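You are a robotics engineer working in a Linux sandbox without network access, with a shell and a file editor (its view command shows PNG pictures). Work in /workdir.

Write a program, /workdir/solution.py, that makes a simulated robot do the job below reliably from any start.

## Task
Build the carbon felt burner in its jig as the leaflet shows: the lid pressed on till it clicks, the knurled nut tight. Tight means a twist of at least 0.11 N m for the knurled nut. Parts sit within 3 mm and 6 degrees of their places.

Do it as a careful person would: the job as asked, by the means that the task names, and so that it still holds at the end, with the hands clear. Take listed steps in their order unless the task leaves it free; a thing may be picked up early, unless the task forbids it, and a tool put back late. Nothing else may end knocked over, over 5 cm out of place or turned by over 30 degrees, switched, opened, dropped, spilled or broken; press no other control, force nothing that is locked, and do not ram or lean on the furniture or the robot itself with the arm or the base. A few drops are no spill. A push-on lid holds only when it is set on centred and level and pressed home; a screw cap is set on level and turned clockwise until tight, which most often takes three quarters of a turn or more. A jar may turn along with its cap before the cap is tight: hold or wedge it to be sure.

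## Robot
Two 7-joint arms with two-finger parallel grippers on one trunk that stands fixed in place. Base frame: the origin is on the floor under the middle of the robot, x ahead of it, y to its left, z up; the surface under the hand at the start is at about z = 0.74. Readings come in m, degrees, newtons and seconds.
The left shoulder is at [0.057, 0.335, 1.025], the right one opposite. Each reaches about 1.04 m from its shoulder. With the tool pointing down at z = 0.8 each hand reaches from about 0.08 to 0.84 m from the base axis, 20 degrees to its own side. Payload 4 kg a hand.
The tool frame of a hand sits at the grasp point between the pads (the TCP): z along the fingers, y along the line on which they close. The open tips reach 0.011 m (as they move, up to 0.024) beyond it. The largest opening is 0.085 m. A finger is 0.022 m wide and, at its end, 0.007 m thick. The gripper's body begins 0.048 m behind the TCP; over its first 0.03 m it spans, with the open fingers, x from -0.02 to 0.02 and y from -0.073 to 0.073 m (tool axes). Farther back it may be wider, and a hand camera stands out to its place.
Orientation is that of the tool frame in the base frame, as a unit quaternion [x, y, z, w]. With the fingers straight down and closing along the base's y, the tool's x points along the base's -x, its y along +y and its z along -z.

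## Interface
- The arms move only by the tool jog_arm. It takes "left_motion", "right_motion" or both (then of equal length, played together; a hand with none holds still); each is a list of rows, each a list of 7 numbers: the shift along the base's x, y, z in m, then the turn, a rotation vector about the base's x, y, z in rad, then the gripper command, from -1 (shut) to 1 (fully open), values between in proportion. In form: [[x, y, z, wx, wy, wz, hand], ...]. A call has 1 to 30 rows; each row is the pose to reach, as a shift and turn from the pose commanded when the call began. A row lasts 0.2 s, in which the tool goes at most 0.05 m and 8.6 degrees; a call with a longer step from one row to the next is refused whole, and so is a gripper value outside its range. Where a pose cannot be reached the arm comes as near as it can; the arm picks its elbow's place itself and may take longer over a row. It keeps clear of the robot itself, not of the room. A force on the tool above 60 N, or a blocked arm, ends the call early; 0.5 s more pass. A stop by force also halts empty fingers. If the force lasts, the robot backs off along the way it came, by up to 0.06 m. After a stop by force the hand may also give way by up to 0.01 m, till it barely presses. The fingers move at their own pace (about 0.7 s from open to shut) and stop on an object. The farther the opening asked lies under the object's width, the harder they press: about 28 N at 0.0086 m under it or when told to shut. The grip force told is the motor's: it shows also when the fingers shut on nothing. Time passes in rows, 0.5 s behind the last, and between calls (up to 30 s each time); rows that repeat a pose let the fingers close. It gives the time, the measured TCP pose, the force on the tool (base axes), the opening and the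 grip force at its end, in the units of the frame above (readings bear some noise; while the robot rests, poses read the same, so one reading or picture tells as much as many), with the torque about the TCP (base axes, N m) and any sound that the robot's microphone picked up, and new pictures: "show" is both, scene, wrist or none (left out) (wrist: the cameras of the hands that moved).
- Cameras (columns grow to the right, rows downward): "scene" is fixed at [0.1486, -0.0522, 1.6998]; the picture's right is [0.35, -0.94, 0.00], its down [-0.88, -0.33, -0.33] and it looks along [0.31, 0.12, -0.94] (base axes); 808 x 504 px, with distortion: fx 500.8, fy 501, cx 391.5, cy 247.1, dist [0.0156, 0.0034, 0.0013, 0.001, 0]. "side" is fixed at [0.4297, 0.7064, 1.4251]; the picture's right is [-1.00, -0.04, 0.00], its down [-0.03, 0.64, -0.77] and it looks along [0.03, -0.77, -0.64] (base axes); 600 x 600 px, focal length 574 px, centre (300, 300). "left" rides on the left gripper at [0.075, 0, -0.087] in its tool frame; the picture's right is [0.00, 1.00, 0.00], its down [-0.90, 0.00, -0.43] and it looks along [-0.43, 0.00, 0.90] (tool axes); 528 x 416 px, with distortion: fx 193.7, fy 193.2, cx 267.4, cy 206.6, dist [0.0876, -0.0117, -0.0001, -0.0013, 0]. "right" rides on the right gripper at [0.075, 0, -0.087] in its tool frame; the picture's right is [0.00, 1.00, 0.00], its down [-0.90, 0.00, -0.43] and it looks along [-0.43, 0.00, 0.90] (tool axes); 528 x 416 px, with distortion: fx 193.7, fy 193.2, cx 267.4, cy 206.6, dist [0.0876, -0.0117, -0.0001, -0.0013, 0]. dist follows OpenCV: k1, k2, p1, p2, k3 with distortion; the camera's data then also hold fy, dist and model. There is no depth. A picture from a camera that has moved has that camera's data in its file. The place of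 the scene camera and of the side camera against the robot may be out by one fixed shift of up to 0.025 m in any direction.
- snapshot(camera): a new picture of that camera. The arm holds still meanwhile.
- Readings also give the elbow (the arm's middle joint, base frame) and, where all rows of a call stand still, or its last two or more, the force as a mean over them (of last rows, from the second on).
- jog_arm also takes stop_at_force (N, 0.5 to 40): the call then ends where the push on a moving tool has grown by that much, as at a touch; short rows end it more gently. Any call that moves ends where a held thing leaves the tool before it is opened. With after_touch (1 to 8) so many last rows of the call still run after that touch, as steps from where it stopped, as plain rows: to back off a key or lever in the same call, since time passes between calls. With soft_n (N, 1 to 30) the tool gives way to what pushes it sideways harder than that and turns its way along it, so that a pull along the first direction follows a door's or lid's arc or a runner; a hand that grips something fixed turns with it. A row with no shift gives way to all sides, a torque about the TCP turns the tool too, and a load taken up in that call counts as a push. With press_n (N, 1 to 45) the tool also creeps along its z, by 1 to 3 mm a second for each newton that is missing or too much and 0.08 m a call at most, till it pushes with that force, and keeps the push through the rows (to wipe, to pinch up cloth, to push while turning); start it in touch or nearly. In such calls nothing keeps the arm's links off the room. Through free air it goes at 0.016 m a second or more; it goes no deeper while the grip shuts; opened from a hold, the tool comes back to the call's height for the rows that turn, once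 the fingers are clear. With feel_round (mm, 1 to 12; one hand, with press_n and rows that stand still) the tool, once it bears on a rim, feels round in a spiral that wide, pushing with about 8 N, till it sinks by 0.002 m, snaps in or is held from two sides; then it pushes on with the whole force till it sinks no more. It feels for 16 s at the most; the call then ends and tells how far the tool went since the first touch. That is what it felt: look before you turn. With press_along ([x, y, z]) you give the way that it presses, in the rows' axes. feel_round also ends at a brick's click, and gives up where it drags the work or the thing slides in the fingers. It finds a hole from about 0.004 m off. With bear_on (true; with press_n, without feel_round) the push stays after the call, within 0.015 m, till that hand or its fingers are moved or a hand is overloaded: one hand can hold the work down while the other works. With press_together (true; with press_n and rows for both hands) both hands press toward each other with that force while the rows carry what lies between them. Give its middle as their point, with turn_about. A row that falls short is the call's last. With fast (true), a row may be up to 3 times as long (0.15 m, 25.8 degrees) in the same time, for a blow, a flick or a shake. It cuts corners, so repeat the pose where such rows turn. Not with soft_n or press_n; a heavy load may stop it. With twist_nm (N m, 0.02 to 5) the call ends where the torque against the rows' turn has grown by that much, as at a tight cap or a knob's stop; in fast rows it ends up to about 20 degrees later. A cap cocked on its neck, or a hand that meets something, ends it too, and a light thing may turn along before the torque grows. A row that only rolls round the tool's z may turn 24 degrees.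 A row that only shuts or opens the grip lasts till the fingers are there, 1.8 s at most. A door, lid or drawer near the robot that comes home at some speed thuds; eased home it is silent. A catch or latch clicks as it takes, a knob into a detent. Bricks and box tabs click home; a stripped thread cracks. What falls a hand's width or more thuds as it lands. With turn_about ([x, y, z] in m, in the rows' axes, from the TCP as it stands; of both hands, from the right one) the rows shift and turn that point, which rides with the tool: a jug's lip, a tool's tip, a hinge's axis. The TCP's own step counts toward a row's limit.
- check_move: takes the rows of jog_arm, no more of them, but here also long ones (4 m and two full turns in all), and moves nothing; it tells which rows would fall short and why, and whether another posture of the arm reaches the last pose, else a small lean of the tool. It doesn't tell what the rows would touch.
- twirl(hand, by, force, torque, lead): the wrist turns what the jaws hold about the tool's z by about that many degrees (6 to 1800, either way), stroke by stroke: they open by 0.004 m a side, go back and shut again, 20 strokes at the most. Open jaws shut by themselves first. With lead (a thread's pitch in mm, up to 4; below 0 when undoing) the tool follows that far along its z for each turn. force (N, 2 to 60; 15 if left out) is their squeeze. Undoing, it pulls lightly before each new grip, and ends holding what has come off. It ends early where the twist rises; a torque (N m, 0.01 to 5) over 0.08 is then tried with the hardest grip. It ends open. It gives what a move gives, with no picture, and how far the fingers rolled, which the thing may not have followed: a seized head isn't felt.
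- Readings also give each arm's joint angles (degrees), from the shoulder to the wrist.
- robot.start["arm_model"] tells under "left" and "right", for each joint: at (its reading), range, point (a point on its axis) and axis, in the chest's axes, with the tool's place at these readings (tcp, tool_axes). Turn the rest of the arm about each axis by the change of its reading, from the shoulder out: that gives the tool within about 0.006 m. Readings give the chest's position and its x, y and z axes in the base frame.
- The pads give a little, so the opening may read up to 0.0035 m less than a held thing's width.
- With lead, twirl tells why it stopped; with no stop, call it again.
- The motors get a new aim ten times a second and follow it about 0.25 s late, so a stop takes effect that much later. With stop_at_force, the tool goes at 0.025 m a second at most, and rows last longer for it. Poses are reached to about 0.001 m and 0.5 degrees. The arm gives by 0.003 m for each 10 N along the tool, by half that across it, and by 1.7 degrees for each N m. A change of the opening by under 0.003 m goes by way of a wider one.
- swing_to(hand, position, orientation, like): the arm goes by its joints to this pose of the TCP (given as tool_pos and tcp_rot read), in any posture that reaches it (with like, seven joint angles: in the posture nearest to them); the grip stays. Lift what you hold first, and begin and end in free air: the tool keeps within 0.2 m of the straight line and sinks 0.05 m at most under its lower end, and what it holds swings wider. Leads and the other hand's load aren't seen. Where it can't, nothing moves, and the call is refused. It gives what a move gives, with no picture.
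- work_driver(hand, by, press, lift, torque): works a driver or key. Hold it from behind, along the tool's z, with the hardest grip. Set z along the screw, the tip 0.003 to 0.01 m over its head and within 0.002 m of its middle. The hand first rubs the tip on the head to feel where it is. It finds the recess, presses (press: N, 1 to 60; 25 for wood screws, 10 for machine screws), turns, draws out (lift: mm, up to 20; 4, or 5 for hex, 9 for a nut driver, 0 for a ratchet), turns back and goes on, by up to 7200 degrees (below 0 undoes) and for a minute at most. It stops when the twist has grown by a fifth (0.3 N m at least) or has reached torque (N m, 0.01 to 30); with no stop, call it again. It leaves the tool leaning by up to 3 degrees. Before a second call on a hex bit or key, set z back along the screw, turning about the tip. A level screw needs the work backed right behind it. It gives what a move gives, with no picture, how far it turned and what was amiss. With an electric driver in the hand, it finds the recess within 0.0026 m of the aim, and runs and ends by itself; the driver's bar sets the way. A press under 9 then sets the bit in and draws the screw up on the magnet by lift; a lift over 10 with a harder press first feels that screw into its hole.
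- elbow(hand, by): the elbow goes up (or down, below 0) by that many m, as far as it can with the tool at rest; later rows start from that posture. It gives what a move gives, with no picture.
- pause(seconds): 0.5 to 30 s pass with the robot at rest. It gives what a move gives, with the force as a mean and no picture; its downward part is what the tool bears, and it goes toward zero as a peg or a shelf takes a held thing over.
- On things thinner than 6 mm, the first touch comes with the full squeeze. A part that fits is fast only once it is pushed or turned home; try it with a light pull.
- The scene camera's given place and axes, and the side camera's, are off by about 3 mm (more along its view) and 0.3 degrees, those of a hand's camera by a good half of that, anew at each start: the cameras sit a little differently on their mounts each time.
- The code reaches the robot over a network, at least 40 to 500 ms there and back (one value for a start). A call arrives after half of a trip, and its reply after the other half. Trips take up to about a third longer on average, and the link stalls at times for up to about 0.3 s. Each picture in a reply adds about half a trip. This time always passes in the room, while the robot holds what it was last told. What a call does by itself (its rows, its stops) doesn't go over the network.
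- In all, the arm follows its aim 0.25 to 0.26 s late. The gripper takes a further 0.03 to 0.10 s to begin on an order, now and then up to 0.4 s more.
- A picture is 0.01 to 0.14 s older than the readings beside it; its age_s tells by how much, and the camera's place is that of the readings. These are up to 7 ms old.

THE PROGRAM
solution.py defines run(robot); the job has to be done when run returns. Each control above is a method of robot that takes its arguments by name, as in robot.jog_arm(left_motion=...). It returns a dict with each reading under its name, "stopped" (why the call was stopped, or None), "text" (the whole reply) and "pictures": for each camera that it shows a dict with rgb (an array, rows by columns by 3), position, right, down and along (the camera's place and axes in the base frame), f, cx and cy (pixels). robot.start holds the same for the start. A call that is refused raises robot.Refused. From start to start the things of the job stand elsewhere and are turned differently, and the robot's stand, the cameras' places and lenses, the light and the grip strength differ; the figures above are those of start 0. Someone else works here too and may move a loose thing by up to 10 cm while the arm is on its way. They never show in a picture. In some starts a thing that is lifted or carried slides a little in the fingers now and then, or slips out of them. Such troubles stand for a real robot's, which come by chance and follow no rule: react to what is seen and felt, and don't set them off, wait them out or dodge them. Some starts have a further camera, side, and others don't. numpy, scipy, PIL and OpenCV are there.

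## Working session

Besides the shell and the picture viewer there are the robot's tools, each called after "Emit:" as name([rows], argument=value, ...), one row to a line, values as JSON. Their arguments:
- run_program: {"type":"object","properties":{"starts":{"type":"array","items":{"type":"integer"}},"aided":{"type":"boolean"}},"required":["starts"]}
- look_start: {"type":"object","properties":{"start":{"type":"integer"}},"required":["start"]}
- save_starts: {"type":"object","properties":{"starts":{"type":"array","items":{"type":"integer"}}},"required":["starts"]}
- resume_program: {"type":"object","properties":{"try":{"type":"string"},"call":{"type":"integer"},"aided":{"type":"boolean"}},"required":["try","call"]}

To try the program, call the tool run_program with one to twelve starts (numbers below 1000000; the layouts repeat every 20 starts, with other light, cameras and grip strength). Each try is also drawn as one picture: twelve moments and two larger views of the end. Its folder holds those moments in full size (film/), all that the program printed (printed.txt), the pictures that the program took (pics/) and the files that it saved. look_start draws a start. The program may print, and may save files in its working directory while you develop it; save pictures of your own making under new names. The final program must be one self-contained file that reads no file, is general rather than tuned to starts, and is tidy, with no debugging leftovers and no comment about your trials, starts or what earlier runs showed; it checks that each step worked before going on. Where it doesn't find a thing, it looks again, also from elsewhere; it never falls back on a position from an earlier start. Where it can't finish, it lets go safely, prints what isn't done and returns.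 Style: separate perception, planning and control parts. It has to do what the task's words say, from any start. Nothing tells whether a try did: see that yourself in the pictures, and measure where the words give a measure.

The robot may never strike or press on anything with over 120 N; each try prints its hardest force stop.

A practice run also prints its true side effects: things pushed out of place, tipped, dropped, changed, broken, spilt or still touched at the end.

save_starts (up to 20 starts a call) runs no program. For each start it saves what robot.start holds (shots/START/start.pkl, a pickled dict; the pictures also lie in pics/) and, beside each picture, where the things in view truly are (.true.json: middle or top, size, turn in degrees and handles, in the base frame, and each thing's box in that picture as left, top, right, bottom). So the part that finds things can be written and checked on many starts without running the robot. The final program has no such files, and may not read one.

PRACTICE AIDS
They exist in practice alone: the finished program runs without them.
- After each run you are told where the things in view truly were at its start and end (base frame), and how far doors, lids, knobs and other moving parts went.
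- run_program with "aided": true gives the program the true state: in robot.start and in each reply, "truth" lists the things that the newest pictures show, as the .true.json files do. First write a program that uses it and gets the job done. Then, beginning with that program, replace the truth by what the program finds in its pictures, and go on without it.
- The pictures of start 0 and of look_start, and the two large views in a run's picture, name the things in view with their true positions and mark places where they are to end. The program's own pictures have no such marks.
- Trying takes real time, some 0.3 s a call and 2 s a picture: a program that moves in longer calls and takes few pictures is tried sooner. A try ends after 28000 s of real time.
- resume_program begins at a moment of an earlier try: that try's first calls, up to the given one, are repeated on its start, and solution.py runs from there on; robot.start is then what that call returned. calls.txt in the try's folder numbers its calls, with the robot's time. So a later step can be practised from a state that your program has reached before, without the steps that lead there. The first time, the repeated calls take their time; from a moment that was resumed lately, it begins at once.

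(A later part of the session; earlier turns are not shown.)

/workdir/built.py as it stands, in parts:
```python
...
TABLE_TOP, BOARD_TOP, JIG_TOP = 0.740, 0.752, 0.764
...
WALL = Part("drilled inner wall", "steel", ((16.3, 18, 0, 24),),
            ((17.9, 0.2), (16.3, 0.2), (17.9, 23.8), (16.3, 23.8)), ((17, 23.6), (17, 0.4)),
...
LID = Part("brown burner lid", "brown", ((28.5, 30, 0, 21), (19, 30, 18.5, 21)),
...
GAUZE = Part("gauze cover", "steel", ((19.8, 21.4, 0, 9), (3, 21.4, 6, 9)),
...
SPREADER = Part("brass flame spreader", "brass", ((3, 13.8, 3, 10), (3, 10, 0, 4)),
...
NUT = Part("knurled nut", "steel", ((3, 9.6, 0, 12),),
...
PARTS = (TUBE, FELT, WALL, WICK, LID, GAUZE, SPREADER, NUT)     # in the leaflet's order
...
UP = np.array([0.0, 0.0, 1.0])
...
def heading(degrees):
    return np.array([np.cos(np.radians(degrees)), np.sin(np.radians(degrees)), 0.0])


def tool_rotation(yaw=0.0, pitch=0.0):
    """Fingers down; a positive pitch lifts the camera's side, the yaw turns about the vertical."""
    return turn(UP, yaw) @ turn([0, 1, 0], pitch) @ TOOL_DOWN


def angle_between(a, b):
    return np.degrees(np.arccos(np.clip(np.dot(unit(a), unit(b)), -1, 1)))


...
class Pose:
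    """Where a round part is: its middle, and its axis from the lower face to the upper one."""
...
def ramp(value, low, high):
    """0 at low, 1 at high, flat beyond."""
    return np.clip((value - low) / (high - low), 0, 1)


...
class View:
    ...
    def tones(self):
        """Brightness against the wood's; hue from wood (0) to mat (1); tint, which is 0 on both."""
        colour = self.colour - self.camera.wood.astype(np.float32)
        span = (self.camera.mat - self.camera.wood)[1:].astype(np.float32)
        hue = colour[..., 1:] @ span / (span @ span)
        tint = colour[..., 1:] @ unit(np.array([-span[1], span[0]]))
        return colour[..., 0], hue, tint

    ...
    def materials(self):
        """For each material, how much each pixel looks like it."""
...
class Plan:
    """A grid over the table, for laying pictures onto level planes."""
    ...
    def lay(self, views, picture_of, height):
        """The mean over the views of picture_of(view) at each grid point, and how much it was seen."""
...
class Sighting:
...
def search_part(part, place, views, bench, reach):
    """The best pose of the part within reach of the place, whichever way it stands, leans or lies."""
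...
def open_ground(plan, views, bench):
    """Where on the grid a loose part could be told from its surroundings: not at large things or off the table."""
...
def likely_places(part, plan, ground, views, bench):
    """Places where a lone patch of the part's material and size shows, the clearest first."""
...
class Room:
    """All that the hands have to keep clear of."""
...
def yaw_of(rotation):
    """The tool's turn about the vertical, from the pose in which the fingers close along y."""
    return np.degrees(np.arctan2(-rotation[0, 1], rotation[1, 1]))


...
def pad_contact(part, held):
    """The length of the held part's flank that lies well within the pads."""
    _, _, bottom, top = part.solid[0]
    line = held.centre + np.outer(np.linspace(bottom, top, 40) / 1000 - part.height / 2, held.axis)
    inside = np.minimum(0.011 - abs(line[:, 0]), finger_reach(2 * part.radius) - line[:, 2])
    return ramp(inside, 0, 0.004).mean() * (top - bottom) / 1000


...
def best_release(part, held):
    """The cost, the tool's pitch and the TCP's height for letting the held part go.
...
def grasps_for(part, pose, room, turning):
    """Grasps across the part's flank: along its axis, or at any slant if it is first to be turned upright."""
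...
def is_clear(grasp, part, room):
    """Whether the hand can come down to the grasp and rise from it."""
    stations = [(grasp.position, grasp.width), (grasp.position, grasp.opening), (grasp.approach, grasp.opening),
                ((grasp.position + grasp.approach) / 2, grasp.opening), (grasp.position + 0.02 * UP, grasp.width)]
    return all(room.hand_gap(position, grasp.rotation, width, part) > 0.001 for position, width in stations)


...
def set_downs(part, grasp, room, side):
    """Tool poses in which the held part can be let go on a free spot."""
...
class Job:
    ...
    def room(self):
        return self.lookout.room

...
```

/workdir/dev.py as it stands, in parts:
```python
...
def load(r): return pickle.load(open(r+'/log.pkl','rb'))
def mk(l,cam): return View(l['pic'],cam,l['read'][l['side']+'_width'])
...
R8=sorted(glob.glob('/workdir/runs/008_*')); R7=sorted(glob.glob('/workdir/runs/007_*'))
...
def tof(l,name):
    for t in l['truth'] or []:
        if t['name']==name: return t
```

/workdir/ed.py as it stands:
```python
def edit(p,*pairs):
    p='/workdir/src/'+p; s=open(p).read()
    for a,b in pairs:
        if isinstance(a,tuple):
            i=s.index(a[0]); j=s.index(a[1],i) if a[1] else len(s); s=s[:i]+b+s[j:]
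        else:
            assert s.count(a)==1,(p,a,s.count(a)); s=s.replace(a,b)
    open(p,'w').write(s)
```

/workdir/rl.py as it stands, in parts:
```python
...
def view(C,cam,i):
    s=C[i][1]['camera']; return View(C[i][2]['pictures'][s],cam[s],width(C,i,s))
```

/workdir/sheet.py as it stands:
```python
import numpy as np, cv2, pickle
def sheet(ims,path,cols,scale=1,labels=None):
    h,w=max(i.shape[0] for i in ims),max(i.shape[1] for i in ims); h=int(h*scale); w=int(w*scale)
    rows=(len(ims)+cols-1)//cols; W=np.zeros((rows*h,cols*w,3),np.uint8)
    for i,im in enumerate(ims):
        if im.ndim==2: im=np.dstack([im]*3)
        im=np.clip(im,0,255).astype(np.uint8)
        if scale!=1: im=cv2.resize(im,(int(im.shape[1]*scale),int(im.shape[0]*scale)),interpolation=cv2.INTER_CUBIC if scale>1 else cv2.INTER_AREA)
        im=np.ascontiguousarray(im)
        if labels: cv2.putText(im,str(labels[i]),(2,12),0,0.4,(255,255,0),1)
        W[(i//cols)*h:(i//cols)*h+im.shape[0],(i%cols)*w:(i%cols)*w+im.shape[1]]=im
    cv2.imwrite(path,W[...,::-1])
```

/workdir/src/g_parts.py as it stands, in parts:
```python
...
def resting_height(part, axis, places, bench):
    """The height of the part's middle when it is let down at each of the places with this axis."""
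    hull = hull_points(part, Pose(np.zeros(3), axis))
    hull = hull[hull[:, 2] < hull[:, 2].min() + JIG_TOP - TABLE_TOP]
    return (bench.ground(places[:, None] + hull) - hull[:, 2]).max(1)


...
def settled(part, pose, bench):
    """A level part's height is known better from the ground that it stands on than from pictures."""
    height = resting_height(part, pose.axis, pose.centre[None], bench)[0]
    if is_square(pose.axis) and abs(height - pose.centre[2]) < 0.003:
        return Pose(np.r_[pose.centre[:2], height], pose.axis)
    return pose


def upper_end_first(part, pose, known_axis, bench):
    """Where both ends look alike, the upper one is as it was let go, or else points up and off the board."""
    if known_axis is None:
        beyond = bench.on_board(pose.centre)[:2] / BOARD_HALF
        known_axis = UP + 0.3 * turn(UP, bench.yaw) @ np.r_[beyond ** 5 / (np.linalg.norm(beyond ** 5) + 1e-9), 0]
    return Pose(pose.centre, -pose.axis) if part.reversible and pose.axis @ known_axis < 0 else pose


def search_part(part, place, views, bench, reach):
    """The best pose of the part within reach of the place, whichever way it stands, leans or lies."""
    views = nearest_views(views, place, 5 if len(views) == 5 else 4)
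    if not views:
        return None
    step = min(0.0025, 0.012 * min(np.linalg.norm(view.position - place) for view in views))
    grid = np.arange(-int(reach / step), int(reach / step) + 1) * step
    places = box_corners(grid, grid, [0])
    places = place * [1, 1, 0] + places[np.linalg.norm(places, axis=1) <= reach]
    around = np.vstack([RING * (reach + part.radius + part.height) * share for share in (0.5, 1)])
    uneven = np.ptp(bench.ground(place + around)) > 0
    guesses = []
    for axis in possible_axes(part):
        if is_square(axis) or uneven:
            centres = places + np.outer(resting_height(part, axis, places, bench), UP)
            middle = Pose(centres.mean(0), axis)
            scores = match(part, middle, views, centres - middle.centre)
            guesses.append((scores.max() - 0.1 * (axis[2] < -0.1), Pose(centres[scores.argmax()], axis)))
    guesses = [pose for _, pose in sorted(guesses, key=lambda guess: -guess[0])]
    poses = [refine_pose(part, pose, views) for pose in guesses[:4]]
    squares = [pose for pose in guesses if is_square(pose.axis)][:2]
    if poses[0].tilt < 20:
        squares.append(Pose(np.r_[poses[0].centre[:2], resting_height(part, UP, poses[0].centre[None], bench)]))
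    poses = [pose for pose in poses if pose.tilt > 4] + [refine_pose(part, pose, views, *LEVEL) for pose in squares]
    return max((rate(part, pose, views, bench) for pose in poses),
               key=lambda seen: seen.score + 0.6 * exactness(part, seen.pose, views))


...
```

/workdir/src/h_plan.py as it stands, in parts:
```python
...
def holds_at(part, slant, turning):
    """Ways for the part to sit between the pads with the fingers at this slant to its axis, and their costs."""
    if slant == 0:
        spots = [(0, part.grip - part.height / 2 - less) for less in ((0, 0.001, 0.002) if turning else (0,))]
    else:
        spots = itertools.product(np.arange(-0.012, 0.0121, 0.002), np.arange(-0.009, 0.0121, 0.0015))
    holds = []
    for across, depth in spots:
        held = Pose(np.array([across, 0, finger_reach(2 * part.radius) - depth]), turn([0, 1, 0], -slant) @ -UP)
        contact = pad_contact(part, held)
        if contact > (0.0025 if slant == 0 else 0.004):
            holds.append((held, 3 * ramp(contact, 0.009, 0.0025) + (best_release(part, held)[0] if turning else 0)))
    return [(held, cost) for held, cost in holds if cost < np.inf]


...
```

```bash
cd /workdir && python3 - <<'E'
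from ed import edit
edit('g_parts.py',('if pose.tilt > 4]','if pose.tilt > 7]'))
E
cat > t4.py <<'E'
from dev import *
from multiprocessing import Pool
cv2.setNumThreads(1)
S=pickle.load(open('setup.pkl','rb'))
r='/workdir/runs/008_start54'; L=load(r)
for p in (WALL,LID): print(p.name,[(l['tag'][:6],tof(l,p.name)['centre'],tof(l,p.name)['tilt']) for l in L if tof(l,p.name)][::8], S[r][1].board)
def f(r):
    cams,b=S[r]; b.built=[]; F=pickle.load(open(r+'/F.pkl','rb')); room=Room(b,F); o=''
    for p in PARTS:
        if p not in F: continue
        pose=upper_end_first(p,settled(p,F[p].pose,b),None,b)
        G=[g for g in grasps_for(p,pose,room,False) if is_clear(g,p,room)] if pose.tilt<.1 else []
        if not G:
            t=time.time(); G=sorted(grasps_for(p,pose,room,True),key=lambda g:g.cost); n=len(G); G=list(itertools.islice((g for g in G if is_clear(g,p,room)),30))
            o+='\n  %s %s tilt %d n %d/%d %.1fs '%(r[-2:],p.name[-8:],pose.tilt,len(G),n,time.time()-t)
            if G:
                g=G[0]; c,pi,h=best_release(p,g.held); o+='cost %.1f yaw %d lean %d contact %.1f pitch %d resid %d ends %d'%(g.cost,yaw_of(g.rotation),angle_between(g.rotation[:,2],-UP),pad_contact(p,g.held)*1e3,pi,angle_between(tool_rotation(0,pi)@g.held.axis,UP),len(list(itertools.islice(set_downs(p,g,room,'left'),6))))
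        room.loose.pop(p); b.built.append(p)
    return o
with Pool(2) as P: print(''.join(P.map(f,R8+R7)))
cams,b=S[r]; b.built=[]; room=Room(b,{})
for p in PARTS:
  for ax in (-UP,heading(0),heading(90)):
    c=b.board+[-0.03,0.12,0]; pose=Pose(c+resting_height(p,ax,c[None],b)*UP,ax); t=time.time()
    G=sorted(grasps_for(p,pose,room,True),key=lambda g:g.cost); G=list(itertools.islice((g for g in G if is_clear(g,p,room)),30)); o='%s %s n %d %.1fs '%(p.name[-8:],ax,len(G),time.time()-t)
    if G:
        g=G[0]; c,pi,h=best_release(p,g.held); o+='cost %.1f yaw %d lean %d contact %.1f pitch %d resid %d ends %d'%(g.cost,yaw_of(g.rotation),angle_between(g.rotation[:,2],-UP),pad_contact(p,g.held)*1e3,pi,angle_between(tool_rotation(0,pi)@g.held.axis,UP),len(list(itertools.islice(set_downs(p,g,room,'left'),6))))
    if ax[1]<.5: print(o)
E
time OMP_NUM_THREADS=1 python3 t4.py
```

```text
drilled inner wall [('scene', [0.598, 0.167, 0.752], 0), ('rot', [0.598, 0.167, 0.752], 0), ('look c', [0.598, 0.167, 0.752], 0), ('pre wh', [0.629, 0.104, 0.752], 0), ('survey', [0.629, 0.104, 0.752], 0), ('look g', [0.629, 0.104, 0.752], 0), ('pre kn', [0.629, 0.104, 0.752], 0)] [0.44 0.1  0.  ]
brown burner lid [('scene', [0.508, -0.148, 0.75], 0), ('rot', [0.508, -0.148, 0.75], 0), ('look c', [0.508, -0.148, 0.75], 0), ('pre wh', [0.508, -0.148, 0.75], 0), ('survey', [0.508, -0.148, 0.75], 0), ('look g', [0.508, -0.148, 0.75], 0), ('pre kn', [0.508, -0.148, 0.75], 0)] [0.44 0.1  0.  ]

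  41 ore tube tilt 0 n 0/0 6.7s 
  41 elt coil tilt 0 n 0/0 4.6s 
  41 ner wall tilt 0 n 0/0 5.5s 
  41 ick ring tilt 21 n 0/0 8.0s 
  41 rner lid tilt 0 n 0/0 7.7s 
  41 ze cover tilt 24 n 0/0 2.7s 
  41 spreader tilt 0 n 0/0 6.9s 
  41 rled nut tilt 60 n 0/0 2.5s 
  43 ore tube tilt 0 n 0/0 7.1s 
  43 elt coil tilt 0 n 0/0 7.1s 
  43 ner wall tilt 0 n 0/0 6.8s 
  43 ick ring tilt 0 n 0/0 5.5s 
  43 rner lid tilt 0 n 0/0 4.3s 
  43 ze cover tilt 0 n 0/0 7.5s 
  43 spreader tilt 0 n 0/0 2.2s 
  43 rled nut tilt 0 n 0/0 2.8s 
  45 ore tube tilt 0 n 0/0 8.5s 
  45 elt coil tilt 0 n 0/0 7.4s 
  45 ner wall tilt 23 n 0/0 4.7s 
  45 ick ring tilt 0 n 0/0 4.6s 
  45 rner lid tilt 0 n 0/0 5.4s 
  45 ze cover tilt 0 n 0/0 1.7s 
  45 spreader tilt 0 n 0/0 2.3s 
  45 rled nut tilt 0 n 0/0 2.0s 
  46 ore tube tilt 0 n 0/0 5.4s 
  46 elt coil tilt 0 n 0/0 5.8s 
  46 ner wall tilt 0 n 0/0 10.1s 
  46 ick ring tilt 0 n 0/0 8.1s 
  46 rner lid tilt 0 n 0/0 3.9s 
  46 ze cover tilt 0 n 0/0 2.1s 
  46 spreader tilt 0 n 0/0 2.2s 
  46 rled nut tilt 0 n 0/0 6.7s 
  47 ore tube tilt 0 n 0/0 7.2s 
  47 elt coil tilt 0 n 0/0 3.4s 
  47 ner wall tilt 0 n 0/0 3.1s 
  47 ick ring tilt 0 n 0/0 4.5s 
  47 rner lid tilt 0 n 0/0 3.1s 
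  47 ze cover tilt 0 n 0/0 2.4s 
  47 spreader tilt 0 n 0/0 1.9s 
  47 rled nut tilt 0 n 0/0 2.0s 
  48 ore tube tilt 0 n 0/0 6.9s 
  48 elt coil tilt 0 n 0/0 9.8s 
  48 ner wall tilt 0 n 0/0 4.2s 
  48 ick ring tilt 0 n 0/0 9.6s 
  48 rner lid tilt 0 n 0/0 2.9s 
  48 ze cover tilt 0 n 0/0 2.2s 
  48 spreader tilt 0 n 0/0 1.8s 
  48 rled nut tilt 0 n 0/0 2.0s 
  49 ore tube tilt 62 n 0/0 2.6s 
  49 elt coil tilt 0 n 0/0 7.1s 
  49 ner wall tilt 0 n 0/0 3.9s 
  49 ick ring tilt 0 n 0/0 2.8s 
  49 rner lid tilt 0 n 0/0 3.3s 
  49 ze cover tilt 0 n 0/0 1.7s 
  49 spreader tilt 0 n 0/0 5.3s 
  49 rled nut tilt 0 n 0/0 2.6s 
  52 ore tube tilt 0 n 0/0 8.6s 
  52 elt coil tilt 0 n 0/0 4.1s 
  52 ner wall tilt 23 n 0/0 4.2s 
  52 ick ring tilt 0 n 0/0 3.9s 
  52 rner lid tilt 0 n 0/0 3.4s 
  52 ze cover tilt 0 n 0/0 5.6s 
  52 spreader tilt 0 n 0/0 5.8s 
  52 rled nut tilt 0 n 0/0 2.1s 
  54 ore tube tilt 0 n 0/0 7.7s 
  54 elt coil tilt 0 n 0/0 7.1s 
  54 ick ring tilt 0 n 0/0 4.3s 
  54 rner lid tilt 90 n 0/0 2.0s 
  54 ze cover tilt 33 n 0/0 1.9s 
  54 spreader tilt 0 n 0/0 2.2s 
  54 rled nut tilt 0 n 0/0 2.2s 
  55 ore tube tilt 0 n 0/0 7.5s 
  55 elt coil tilt 0 n 0/0 4.9s 
  55 ner wall tilt 0 n 0/0 5.1s 
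  55 ick ring tilt 0 n 0/0 3.9s 
  55 rner lid tilt 0 n 0/0 3.9s 
  55 ze cover tilt 0 n 0/0 2.2s 
  55 spreader tilt 0 n 0/0 1.9s 
  55 rled nut tilt 0 n 0/0 2.1s 
  56 ore tube tilt 0 n 0/0 6.4s 
  56 elt coil tilt 0 n 0/0 5.3s 
  56 ner wall tilt 0 n 0/0 5.0s 
  56 ick ring tilt 0 n 0/0 7.1s 
  56 rner lid tilt 0 n 0/0 8.3s 
  56 ze cover tilt 24 n 0/0 1.7s 
  56 spreader tilt 0 n 0/0 3.2s 
  56 rled nut tilt 0 n 0/0 2.3s 
  57 ore tube tilt 0 n 0/0 6.8s 
  57 elt coil tilt 0 n 0/0 7.4s 
  57 ner wall tilt 25 n 0/0 6.4s 
  57 ick ring tilt 0 n 0/0 11.3s 
  57 rner lid tilt 0 n 0/0 8.0s 
  57 ze cover tilt 0 n 0/0 5.3s 
  57 spreader tilt 0 n 0/0 6.3s 
  57 rled nut tilt 0 n 0/0 2.1s 
  20 ore tube tilt 0 n 0/0 8.8s 
  20 elt coil tilt 0 n 0/0 6.7s 
  20 ner wall tilt 0 n 0/0 9.5s 
  20 ick ring tilt 18 n 0/0 3.5s 
  20 rner lid tilt 14 n 0/0 10.3s 
  20 ze cover tilt 0 n 0/0 1.9s 
  20 spreader tilt 28 n 0/0 5.3s 
  20 rled nut tilt 64 n 0/0 1.5s 
  21 ore tube tilt 0 n 0/0 6.7s 
  21 elt coil tilt 0 n 0/0 3.3s 
  21 ner wall tilt 0 n 0/0 4.3s 
  21 ick ring tilt 21 n 0/0 8.2s 
  21 rner lid tilt 0 n 0/0 7.9s 
  21 ze cover tilt 27 n 0/0 2.2s 
  21 spreader tilt 0 n 0/0 5.6s 
  21 rled nut tilt 90 n 0/0 1.6s 
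  22 ore tube tilt 0 n 0/0 6.4s 
  22 elt coil tilt 0 n 0/0 3.1s 
  22 ner wall tilt 23 n 0/0 4.9s 
  22 ick ring tilt 25 n 0/0 3.6s 
  22 rner lid tilt 0 n 0/0 8.5s 
  22 ze cover tilt 0 n 0/0 1.8s 
  22 spreader tilt 0 n 0/0 2.0s 
  22 rled nut tilt 0 n 0/0 2.1s 
  24 ore tube tilt 0 n 0/0 7.6s 
  24 elt coil tilt 0 n 0/0 6.0s 
  24 ner wall tilt 0 n 0/0 4.7s 
  24 ick ring tilt 15 n 0/0 4.0s 
  24 rner lid tilt 15 n 0/0 2.9s 
  24 ze cover tilt 0 n 0/0 1.7s 
  24 spreader tilt 0 n 0/0 5.4s 
  24 rled nut tilt 0 n 0/0 2.0s 
  29 ore tube tilt 59 n 0/0 2.6s 
  29 elt coil tilt 0 n 0/0 7.0s 
  29 ner wall tilt 0 n 0/0 4.4s 
  29 ick ring tilt 0 n 0/0 3.2s 
  29 rner lid tilt 0 n 0/0 3.6s 
  29 ze cover tilt 0 n 0/0 1.8s 
  29 spreader tilt 0 n 0/0 5.3s 
  29 rled nut tilt 0 n 0/0 2.5s 
  30 ore tube tilt 0 n 0/0 9.2s 
  30 elt coil tilt 0 n 0/0 8.5s 
  30 ner wall tilt 0 n 0/0 6.3s 
  30 ick ring tilt 0 n 0/0 8.9s 
  30 rner lid tilt 15 n 0/0 2.8s 
  30 ze cover tilt 0 n 0/0 2.3s 
  30 spreader tilt 0 n 0/0 2.0s 
  30 rled nut tilt 0 n 0/0 2.5s 
  31 ore tube tilt 0 n 0/0 6.5s 
  31 elt coil tilt 0 n 0/0 4.3s 
  31 ner wall tilt 0 n 0/0 4.2s 
  31 ick ring tilt 0 n 0/0 7.9s 
  31 rner lid tilt 0 n 0/0 4.3s 
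  31 ze cover tilt 31 n 0/0 2.2s 
  31 spreader tilt 0 n 0/0 2.0s 
  31 rled nut tilt 0 n 0/0 2.1s 
  33 ore tube tilt 0 n 0/0 6.5s 
  33 elt coil tilt 0 n 0/0 3.1s 
  33 ner wall tilt 27 n 0/0 3.0s 
  33 ick ring tilt 0 n 0/0 3.9s 
  33 rner lid tilt 0 n 0/0 2.9s 
  33 ze cover tilt 0 n 0/0 1.7s 
  33 spreader tilt 0 n 0/0 2.6s 
  33 rled nut tilt 0 n 0/0 2.0s 
ore tube [-0. -0. -1.] n 30 2.7s cost 9.7 yaw 0 lean 54 contact 9.3 pitch -30 resid 96 ends 6
ore tube [1. 0. 0.] n 28 2.2s cost 5.8 yaw 0 lean 54 contact 4.2 pitch -36 resid 0 ends 6
elt coil [-0. -0. -1.] n 30 4.2s cost 8.9 yaw 0 lean 54 contact 10.7 pitch -42 resid 84 ends 6
elt coil [1. 0. 0.] n 30 2.4s cost 1.8 yaw -180 lean 36 contact 9.9 pitch 54 resid 0 ends 6
ner wall [-0. -0. -1.] n 30 4.4s cost 8.9 yaw 0 lean 45 contact 9.2 pitch 51 resid 83 ends 6
ner wall [1. 0. 0.] n 30 2.5s cost 1.7 yaw -180 lean 36 contact 9.9 pitch 54 resid 0 ends 6
ick ring [-0. -0. -1.] n 30 4.4s cost 8.9 yaw 0 lean 54 contact 9.7 pitch -42 resid 84 ends 6
ick ring [1. 0. 0.] n 30 3.1s cost 1.5 yaw -180 lean 45 contact 10.2 pitch 45 resid 0 ends 6
rner lid [-0. -0. -1.] n 30 4.5s cost 9.0 yaw 0 lean 54 contact 9.2 pitch -42 resid 84 ends 6
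rner lid [1. 0. 0.] n 30 2.8s cost 1.5 yaw 0 lean 45 contact 9.8 pitch -45 resid 0 ends 6
ze cover [-0. -0. -1.] n 0 1.9s 
ze cover [1. 0. 0.] n 30 1.9s cost 2.7 yaw -180 lean 17 contact 8.6 pitch 57 resid 15 ends 6
spreader [-0. -0. -1.] n 0 1.5s 
spreader [1. 0. 0.] n 30 1.4s cost 3.9 yaw -180 lean 17 contact 6.9 pitch 60 resid 12 ends 6
rled nut [-0. -0. -1.] n 30 2.0s cost 12.6 yaw 0 lean 54 contact 5.2 pitch -24 resid 102 ends 6
rled nut [1. 0. 0.] n 30 1.8s cost 3.9 yaw -180 lean 8 contact 8.8 pitch 60 resid 21 ends 6
real	7m24.922s
user	12m6.457s
sys	1m8.412s
```

```bash
cd /workdir && python3 - <<'E'
from ed import edit
edit('h_plan.py',("if contact > (0.0025 if slant == 0 else 0.004):","if contact > 0.0025:"))
s=open('t4.py').read()
s=s.replace("F=pickle.load(open(r+'/F.pkl','rb'));","F=pickle.load(open(r+'/F.pkl','rb')); F={p:Sighting(p,F[p].pose,1) for p in PARTS if p in F};")
s=s.replace("for p in (WALL,LID): print","for p in (): print").replace("P.map(f,R8+R7)","P.map(f,[x for x in R8+R7 if x[-2:] not in ('21','29')])").replace("for p in PARTS:\n  for ax in (-UP,heading(0),heading(90))","for p in (GAUZE,SPREADER,NUT):\n  for ax in (-UP,)")
open('t4.py','w').write(s)
E
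OMP_NUM_THREADS=1 python3 t4.py | head -40; cat > a4.py <<'E'
from dev import *
S=pickle.load(open('setup.pkl','rb')); r='/workdir/runs/008_start54'; L=load(r); cams,b=S[r]; b.built=[]
vs=[mk(l,cams[l['side']]) for l in L[1:] if l['tag'] in('first','survey','rot','calib')]
plan=Plan(0.002); g=open_ground(plan,vs,b); P=likely_places(LID,plan,g,vs,b); print(P)
P0=np.array([0.508,-0.148,0.75]); s=search_part(LID,P0,vs,b,0.013); print(s.pose,s.score)
looks,_=plan.lay(vs,lambda v:v.materials['brown'],0.76); st,_=plan.lay(vs, lambda view: ramp(abs(view.tones[2]), 0.02, 0.055).astype(np.float32), BOARD_TOP)
rgb=np.dstack([plan.lay(vs,lambda v:v.rgb[...,k].astype(np.float32),0.752)[0] for k in range(3)])
sheet([rgb*(0.5+0.5*g[...,None]),looks*255],'v/a2.png',2,0.8)
E
OMP_NUM_THREADS=1 python3 a4.py
```

```text
  41 ick ring tilt 21 n 30/458 11.6s cost 0.5 yaw 0 lean 3 contact 9.0 pitch -18 resid 0 ends 6
  41 ze cover tilt 24 n 30/298 4.1s cost 2.5 yaw 90 lean 6 contact 6.3 pitch -12 resid 5 ends 6
  41 rled nut tilt 60 n 30/152 4.6s cost 2.3 yaw -173 lean 7 contact 7.1 pitch 54 resid 0 ends 6
  45 ner wall tilt 23 n 30/450 7.0s cost 0.5 yaw 62 lean 14 contact 9.9 pitch -9 resid 0 ends 6
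  49 ore tube tilt 62 n 30/112 4.9s cost 1.6 yaw 1 lean 17 contact 9.9 pitch -45 resid 0 ends 6
  52 ner wall tilt 23 n 30/452 7.3s cost 0.4 yaw 0 lean 5 contact 10.0 pitch -18 resid 0 ends 6
  54 rner lid tilt 90 n 30/152 3.5s cost 1.7 yaw 103 lean 54 contact 9.5 pitch -36 resid 0 ends 6
  54 ze cover tilt 33 n 30/224 4.0s cost 3.1 yaw -17 lean 11 contact 5.5 pitch 24 resid 2 ends 6
  56 ze cover tilt 24 n 30/256 2.7s cost 2.0 yaw 0 lean 2 contact 8.4 pitch 15 resid 11 ends 6
  57 ner wall tilt 25 n 30/452 7.1s cost 0.5 yaw -90 lean 1 contact 9.3 pitch 27 resid 0 ends 6
  20 ick ring tilt 18 n 30/456 5.6s cost 0.3 yaw -90 lean 9 contact 10.2 pitch 9 resid 0 ends 6
  20 rner lid tilt 14 n 30/458 13.5s cost 0.4 yaw 0 lean 5 contact 9.7 pitch -9 resid 0 ends 6
  20 spreader tilt 28 n 30/134 8.2s cost 2.7 yaw 169 lean 2 contact 5.7 pitch 24 resid 2 ends 6
  20 rled nut tilt 64 n 30/98 2.6s cost 2.7 yaw -179 lean 1 contact 7.1 pitch 60 resid 2 ends 6
  22 ner wall tilt 23 n 30/448 6.4s cost 0.4 yaw 0 lean 5 contact 10.0 pitch 18 resid 0 ends 6
  22 ick ring tilt 25 n 30/454 4.1s cost 0.6 yaw 90 lean 16 contact 9.0 pitch 9 resid 0 ends 6
  24 ick ring tilt 15 n 30/458 3.7s cost 0.3 yaw -90 lean 6 contact 9.0 pitch 9 resid 0 ends 6
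  24 rner lid tilt 15 n 30/458 2.7s cost 0.3 yaw 0 lean 6 contact 10.0 pitch -9 resid 0 ends 6
  30 rner lid tilt 15 n 30/460 5.6s cost 0.4 yaw 0 lean 6 contact 9.7 pitch 9 resid 0 ends 6
  31 ze cover tilt 31 n 30/320 2.3s cost 2.3 yaw 72 lean 10 contact 8.4 pitch -15 resid 11 ends 6
  33 ner wall tilt 27 n 30/448 5.2s cost 0.5 yaw 179 lean 0 contact 9.3 pitch 27 resid 0 ends 6
ze cover [-0. -0. -1.] n 30 2.5s cost 12.1 yaw -10 lean 54 contact 3.2 pitch -42 resid 84 ends 6
spreader [-0. -0. -1.] n 0 2.0s 
rled nut [-0. -0. -1.] n 30 2.4s cost 12.6 yaw 0 lean 54 contact 5.2 pitch -24 resid 102 ends 6
[[ 0.5  -0.12  0.76]
 [ 0.77 -0.51  0.76]
 [ 0.95 -0.45  0.76]]
Pose(centre=array([ 0.51, -0.15,  0.75]), axis=array([ 0., -0.,  1.])) 1.3757196625358945
```

View /workdir/v/a2.png

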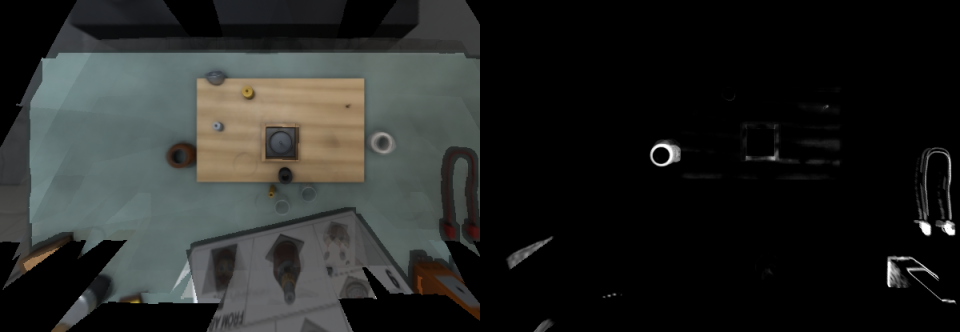

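```bash
cd /workdir && ls && wc -l src/*.py && cat src/a_head.py src/b_geometry.py
```

```text
__pycache__
a1.py
a2.py
a3.py
a4.py
built.py
cam0.py
dev.py
dims.py
ed.py
lib0.py
m18.npy
mk.py
mounts.pkl
n.sh
pics
recorder.py
rl.py
runs
setup.pkl
sheet.py
shots
solution.py
src
src_014
start0
t1.py
t2.py
t3.py
t4.py
v
   70 src/a_head.py
   74 src/b_geometry.py
  133 src/c_view.py
   38 src/d_calib.py
  180 src/e_fit.py
  138 src/f_bench.py
  229 src/g_parts.py
  225 src/h_plan.py
  172 src/i_hand.py
  152 src/j_job.py
  286 src/k_job.py
 1697 total
import itertools
import re
from dataclasses import dataclass, field, replace
from functools import cached_property, lru_cache

import cv2
import numpy as np
from scipy.spatial.transform import Rotation

# ======================================================================================
# The job: sizes in metres, heights in the base frame
# ======================================================================================

TABLE_TOP, BOARD_TOP, JIG_TOP = 0.740, 0.752, 0.764
BOARD_HALF = np.array([0.13, 0.21])
JIG_HALF, TIN_HALF, STUD_TOP = 0.045, 0.035, 0.808
LEAFLET_HALF, LEAFLET_TOP, LEAFLET_LEAN = 0.21, 1.005, 36.0
PEG_ON_BOARD = np.array([-0.060, 0.166, 0.0])
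NUT_PITCH_MM = 0.8
NUT_TWIRL, NUT_TWISTS = 0.16, (0.20, 0.18, 0.16, 0.15)       # N m; 0.11 counts as tight


@dataclass(frozen=True)
class Part:
    """A round part. Its drawing is in mm: radii, and heights from its lower face."""
    name: str
    material: str
    solid: tuple            # rings of material: (inner radius, outer radius, bottom, top)
    edges: tuple            # circles that show as an edge: (radius, height)
    lines: tuple = ()       # circles that show as a thin bright line
    cover: tuple = ()       # rings of other parts that hide some of it
    reversible: bool = True
    grip: float = 0.0       # how far below its top the finger tips go
    press_opening: float = 0.0      # at which the finger tips meet its top alone
    entry: float = 0.0      # the height of its lower face when it meets the burner
    seat: float = 0.0       # and when it is home
    travel: float = 0.0     # the last of the way there, which takes pressing or screwing

    @property
    def loose_seat(self):
        return self.seat + self.travel

    @property
    def radius(self):
        return max(ring[1] for ring in self.solid) / 1000

    @property
    def height(self):
        return max(ring[3] for ring in self.solid) / 1000


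TIN = Part("burner tin", "steel", ((26.2, 27.8, 0, 15),), (), ((27, 15),), reversible=False, seat=BOARD_TOP)
TUBE = Part("brass core tube", "brass", ((3, 6.25, 0, 31.5),),
            ((6.3, 31), (2.9, 31), (5.9, 0.3), (2.9, 0.3)), grip=0.012, press_opening=0.008, entry=STUD_TOP, seat=0.756)
FELT = Part("carbon felt coil", "black", ((7.1, 15.5, 0, 24),),
            ((15.4, 23.2), (7.1, 23.5), (15.2, 0.4), (7.5, 0.2)), grip=0.009, press_opening=0.018, entry=0.7875, seat=0.756)
WALL = Part("drilled inner wall", "steel", ((16.3, 18, 0, 24),),
            ((17.9, 0.2), (16.3, 0.2), (17.9, 23.8), (16.3, 23.8)), ((17, 23.6), (17, 0.4)),
            grip=0.009, press_opening=0.031, entry=0.780, seat=0.756)
WICK = Part("white wick ring", "white", ((18.5, 25.2, 0, 22),),
            ((25.3, 21.3), (18.6, 21.3), (25, 0.3), (19.3, 0)), grip=0.008, press_opening=0.042, entry=0.780, seat=0.756)
LID = Part("brown burner lid", "brown", ((28.5, 30, 0, 21), (19, 30, 18.5, 21)),
           ((29.9, 20.3), (29.8, 0)), ((19.2, 20.3),), reversible=False, grip=0.011, press_opening=0.042, entry=0.768, seat=0.761, travel=0.004)
GAUZE = Part("gauze cover", "steel", ((19.8, 21.4, 0, 9), (3, 21.4, 6, 9)),
             ((6.8, 9), (2.7, 9), (21.4, 0)), ((20.6, 9),), reversible=False, grip=0.006, press_opening=0.028, entry=0.803, seat=0.782)
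SPREADER = Part("brass flame spreader", "brass", ((3, 13.8, 3, 10), (3, 10, 0, 4)),
                ((13.9, 10), (3.1, 10), (13.7, 3), (10, 0)), reversible=False, grip=0.006, press_opening=0.012, entry=STUD_TOP, seat=0.791)
NUT = Part("knurled nut", "steel", ((3, 9.6, 0, 12),),
           ((9.7, 11.6), (3, 11.6), (9.5, 0.3), (3, 0.3)), grip=0.009, press_opening=0.008, entry=STUD_TOP, seat=0.801, travel=0.005)
PARTS = (TUBE, FELT, WALL, WICK, LID, GAUZE, SPREADER, NUT)     # in the leaflet's order
# ======================================================================================
# Geometry
# ======================================================================================

UP = np.array([0.0, 0.0, 1.0])
TOOL_DOWN = np.diag([-1.0, 1.0, -1.0])


def unit(v):
    return v / np.linalg.norm(v, axis=-1, keepdims=True)


def turn(axis, degrees):
    return Rotation.from_rotvec(unit(np.asarray(axis, float)) * np.radians(degrees)).as_matrix()


def heading(degrees):
    return np.array([np.cos(np.radians(degrees)), np.sin(np.radians(degrees)), 0.0])


def tool_rotation(yaw=0.0, pitch=0.0):
    """Fingers down; a positive pitch lifts the camera's side, the yaw turns about the vertical."""
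    return turn(UP, yaw) @ turn([0, 1, 0], pitch) @ TOOL_DOWN


def angle_between(a, b):
    return np.degrees(np.arccos(np.clip(np.dot(unit(a), unit(b)), -1, 1)))


def frame_about(axis):
    """Rows: two directions across the axis, then the axis."""
    first = unit(np.cross(axis, np.eye(3)[np.argmin(np.abs(axis))]))
    return np.stack([first, np.cross(axis, first), axis])


def box_corners(x, y, z):
    return np.array(list(itertools.product(x, y, z)), float)


def finger_reach(width):
    """How far the finger tips stand beyond the TCP at this opening."""
    return np.sqrt(0.05715 ** 2 - (width / 2 - 0.00544) ** 2) - 0.0325


def gripper_hulls(width):
    """Convex pieces of the gripper as corner points in the tool frame."""
    tip, half = finger_reach(width), width / 2
    hulls = [box_corners((-0.02, 0.02), (-0.04, 0.04), (-0.078, -0.048))]
    for side in (-1, 1):
        pad = box_corners((-0.011, 0.011), (side * half, side * (half + 0.0075)), (tip - 0.038, tip))
        back = box_corners((-0.008, 0.008), (side * half, side * (half + 0.016)), (tip - 0.04, tip - 0.026))
        joint = box_corners((-0.02, 0.02), (side * half, side * (half + 0.03)), (tip - 0.055, tip - 0.044))
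        root = box_corners((-0.02, 0.02), (side * 0.008, side * (half / 2 + 0.052)), (-0.085, -0.075))
        hulls += [np.vstack([pad, back]), np.vstack([joint, root])]
    return hulls


@dataclass(frozen=True)
class Pose:
    """Where a round part is: its middle, and its axis from the lower face to the upper one."""
    centre: np.ndarray
    axis: np.ndarray = field(default_factory=UP.copy)

    @property
    def tilt(self):
        return angle_between(self.axis, UP)

    def seen_from(self, position, rotation):
        """The same pose in the frame of a tool."""
        return Pose((self.centre - position) @ rotation, self.axis @ rotation)

    def carried_by(self, position, rotation):
        """A pose in the frame of a tool, in the base frame."""
        return Pose(position + rotation @ self.centre, rotation @ self.axis)
```

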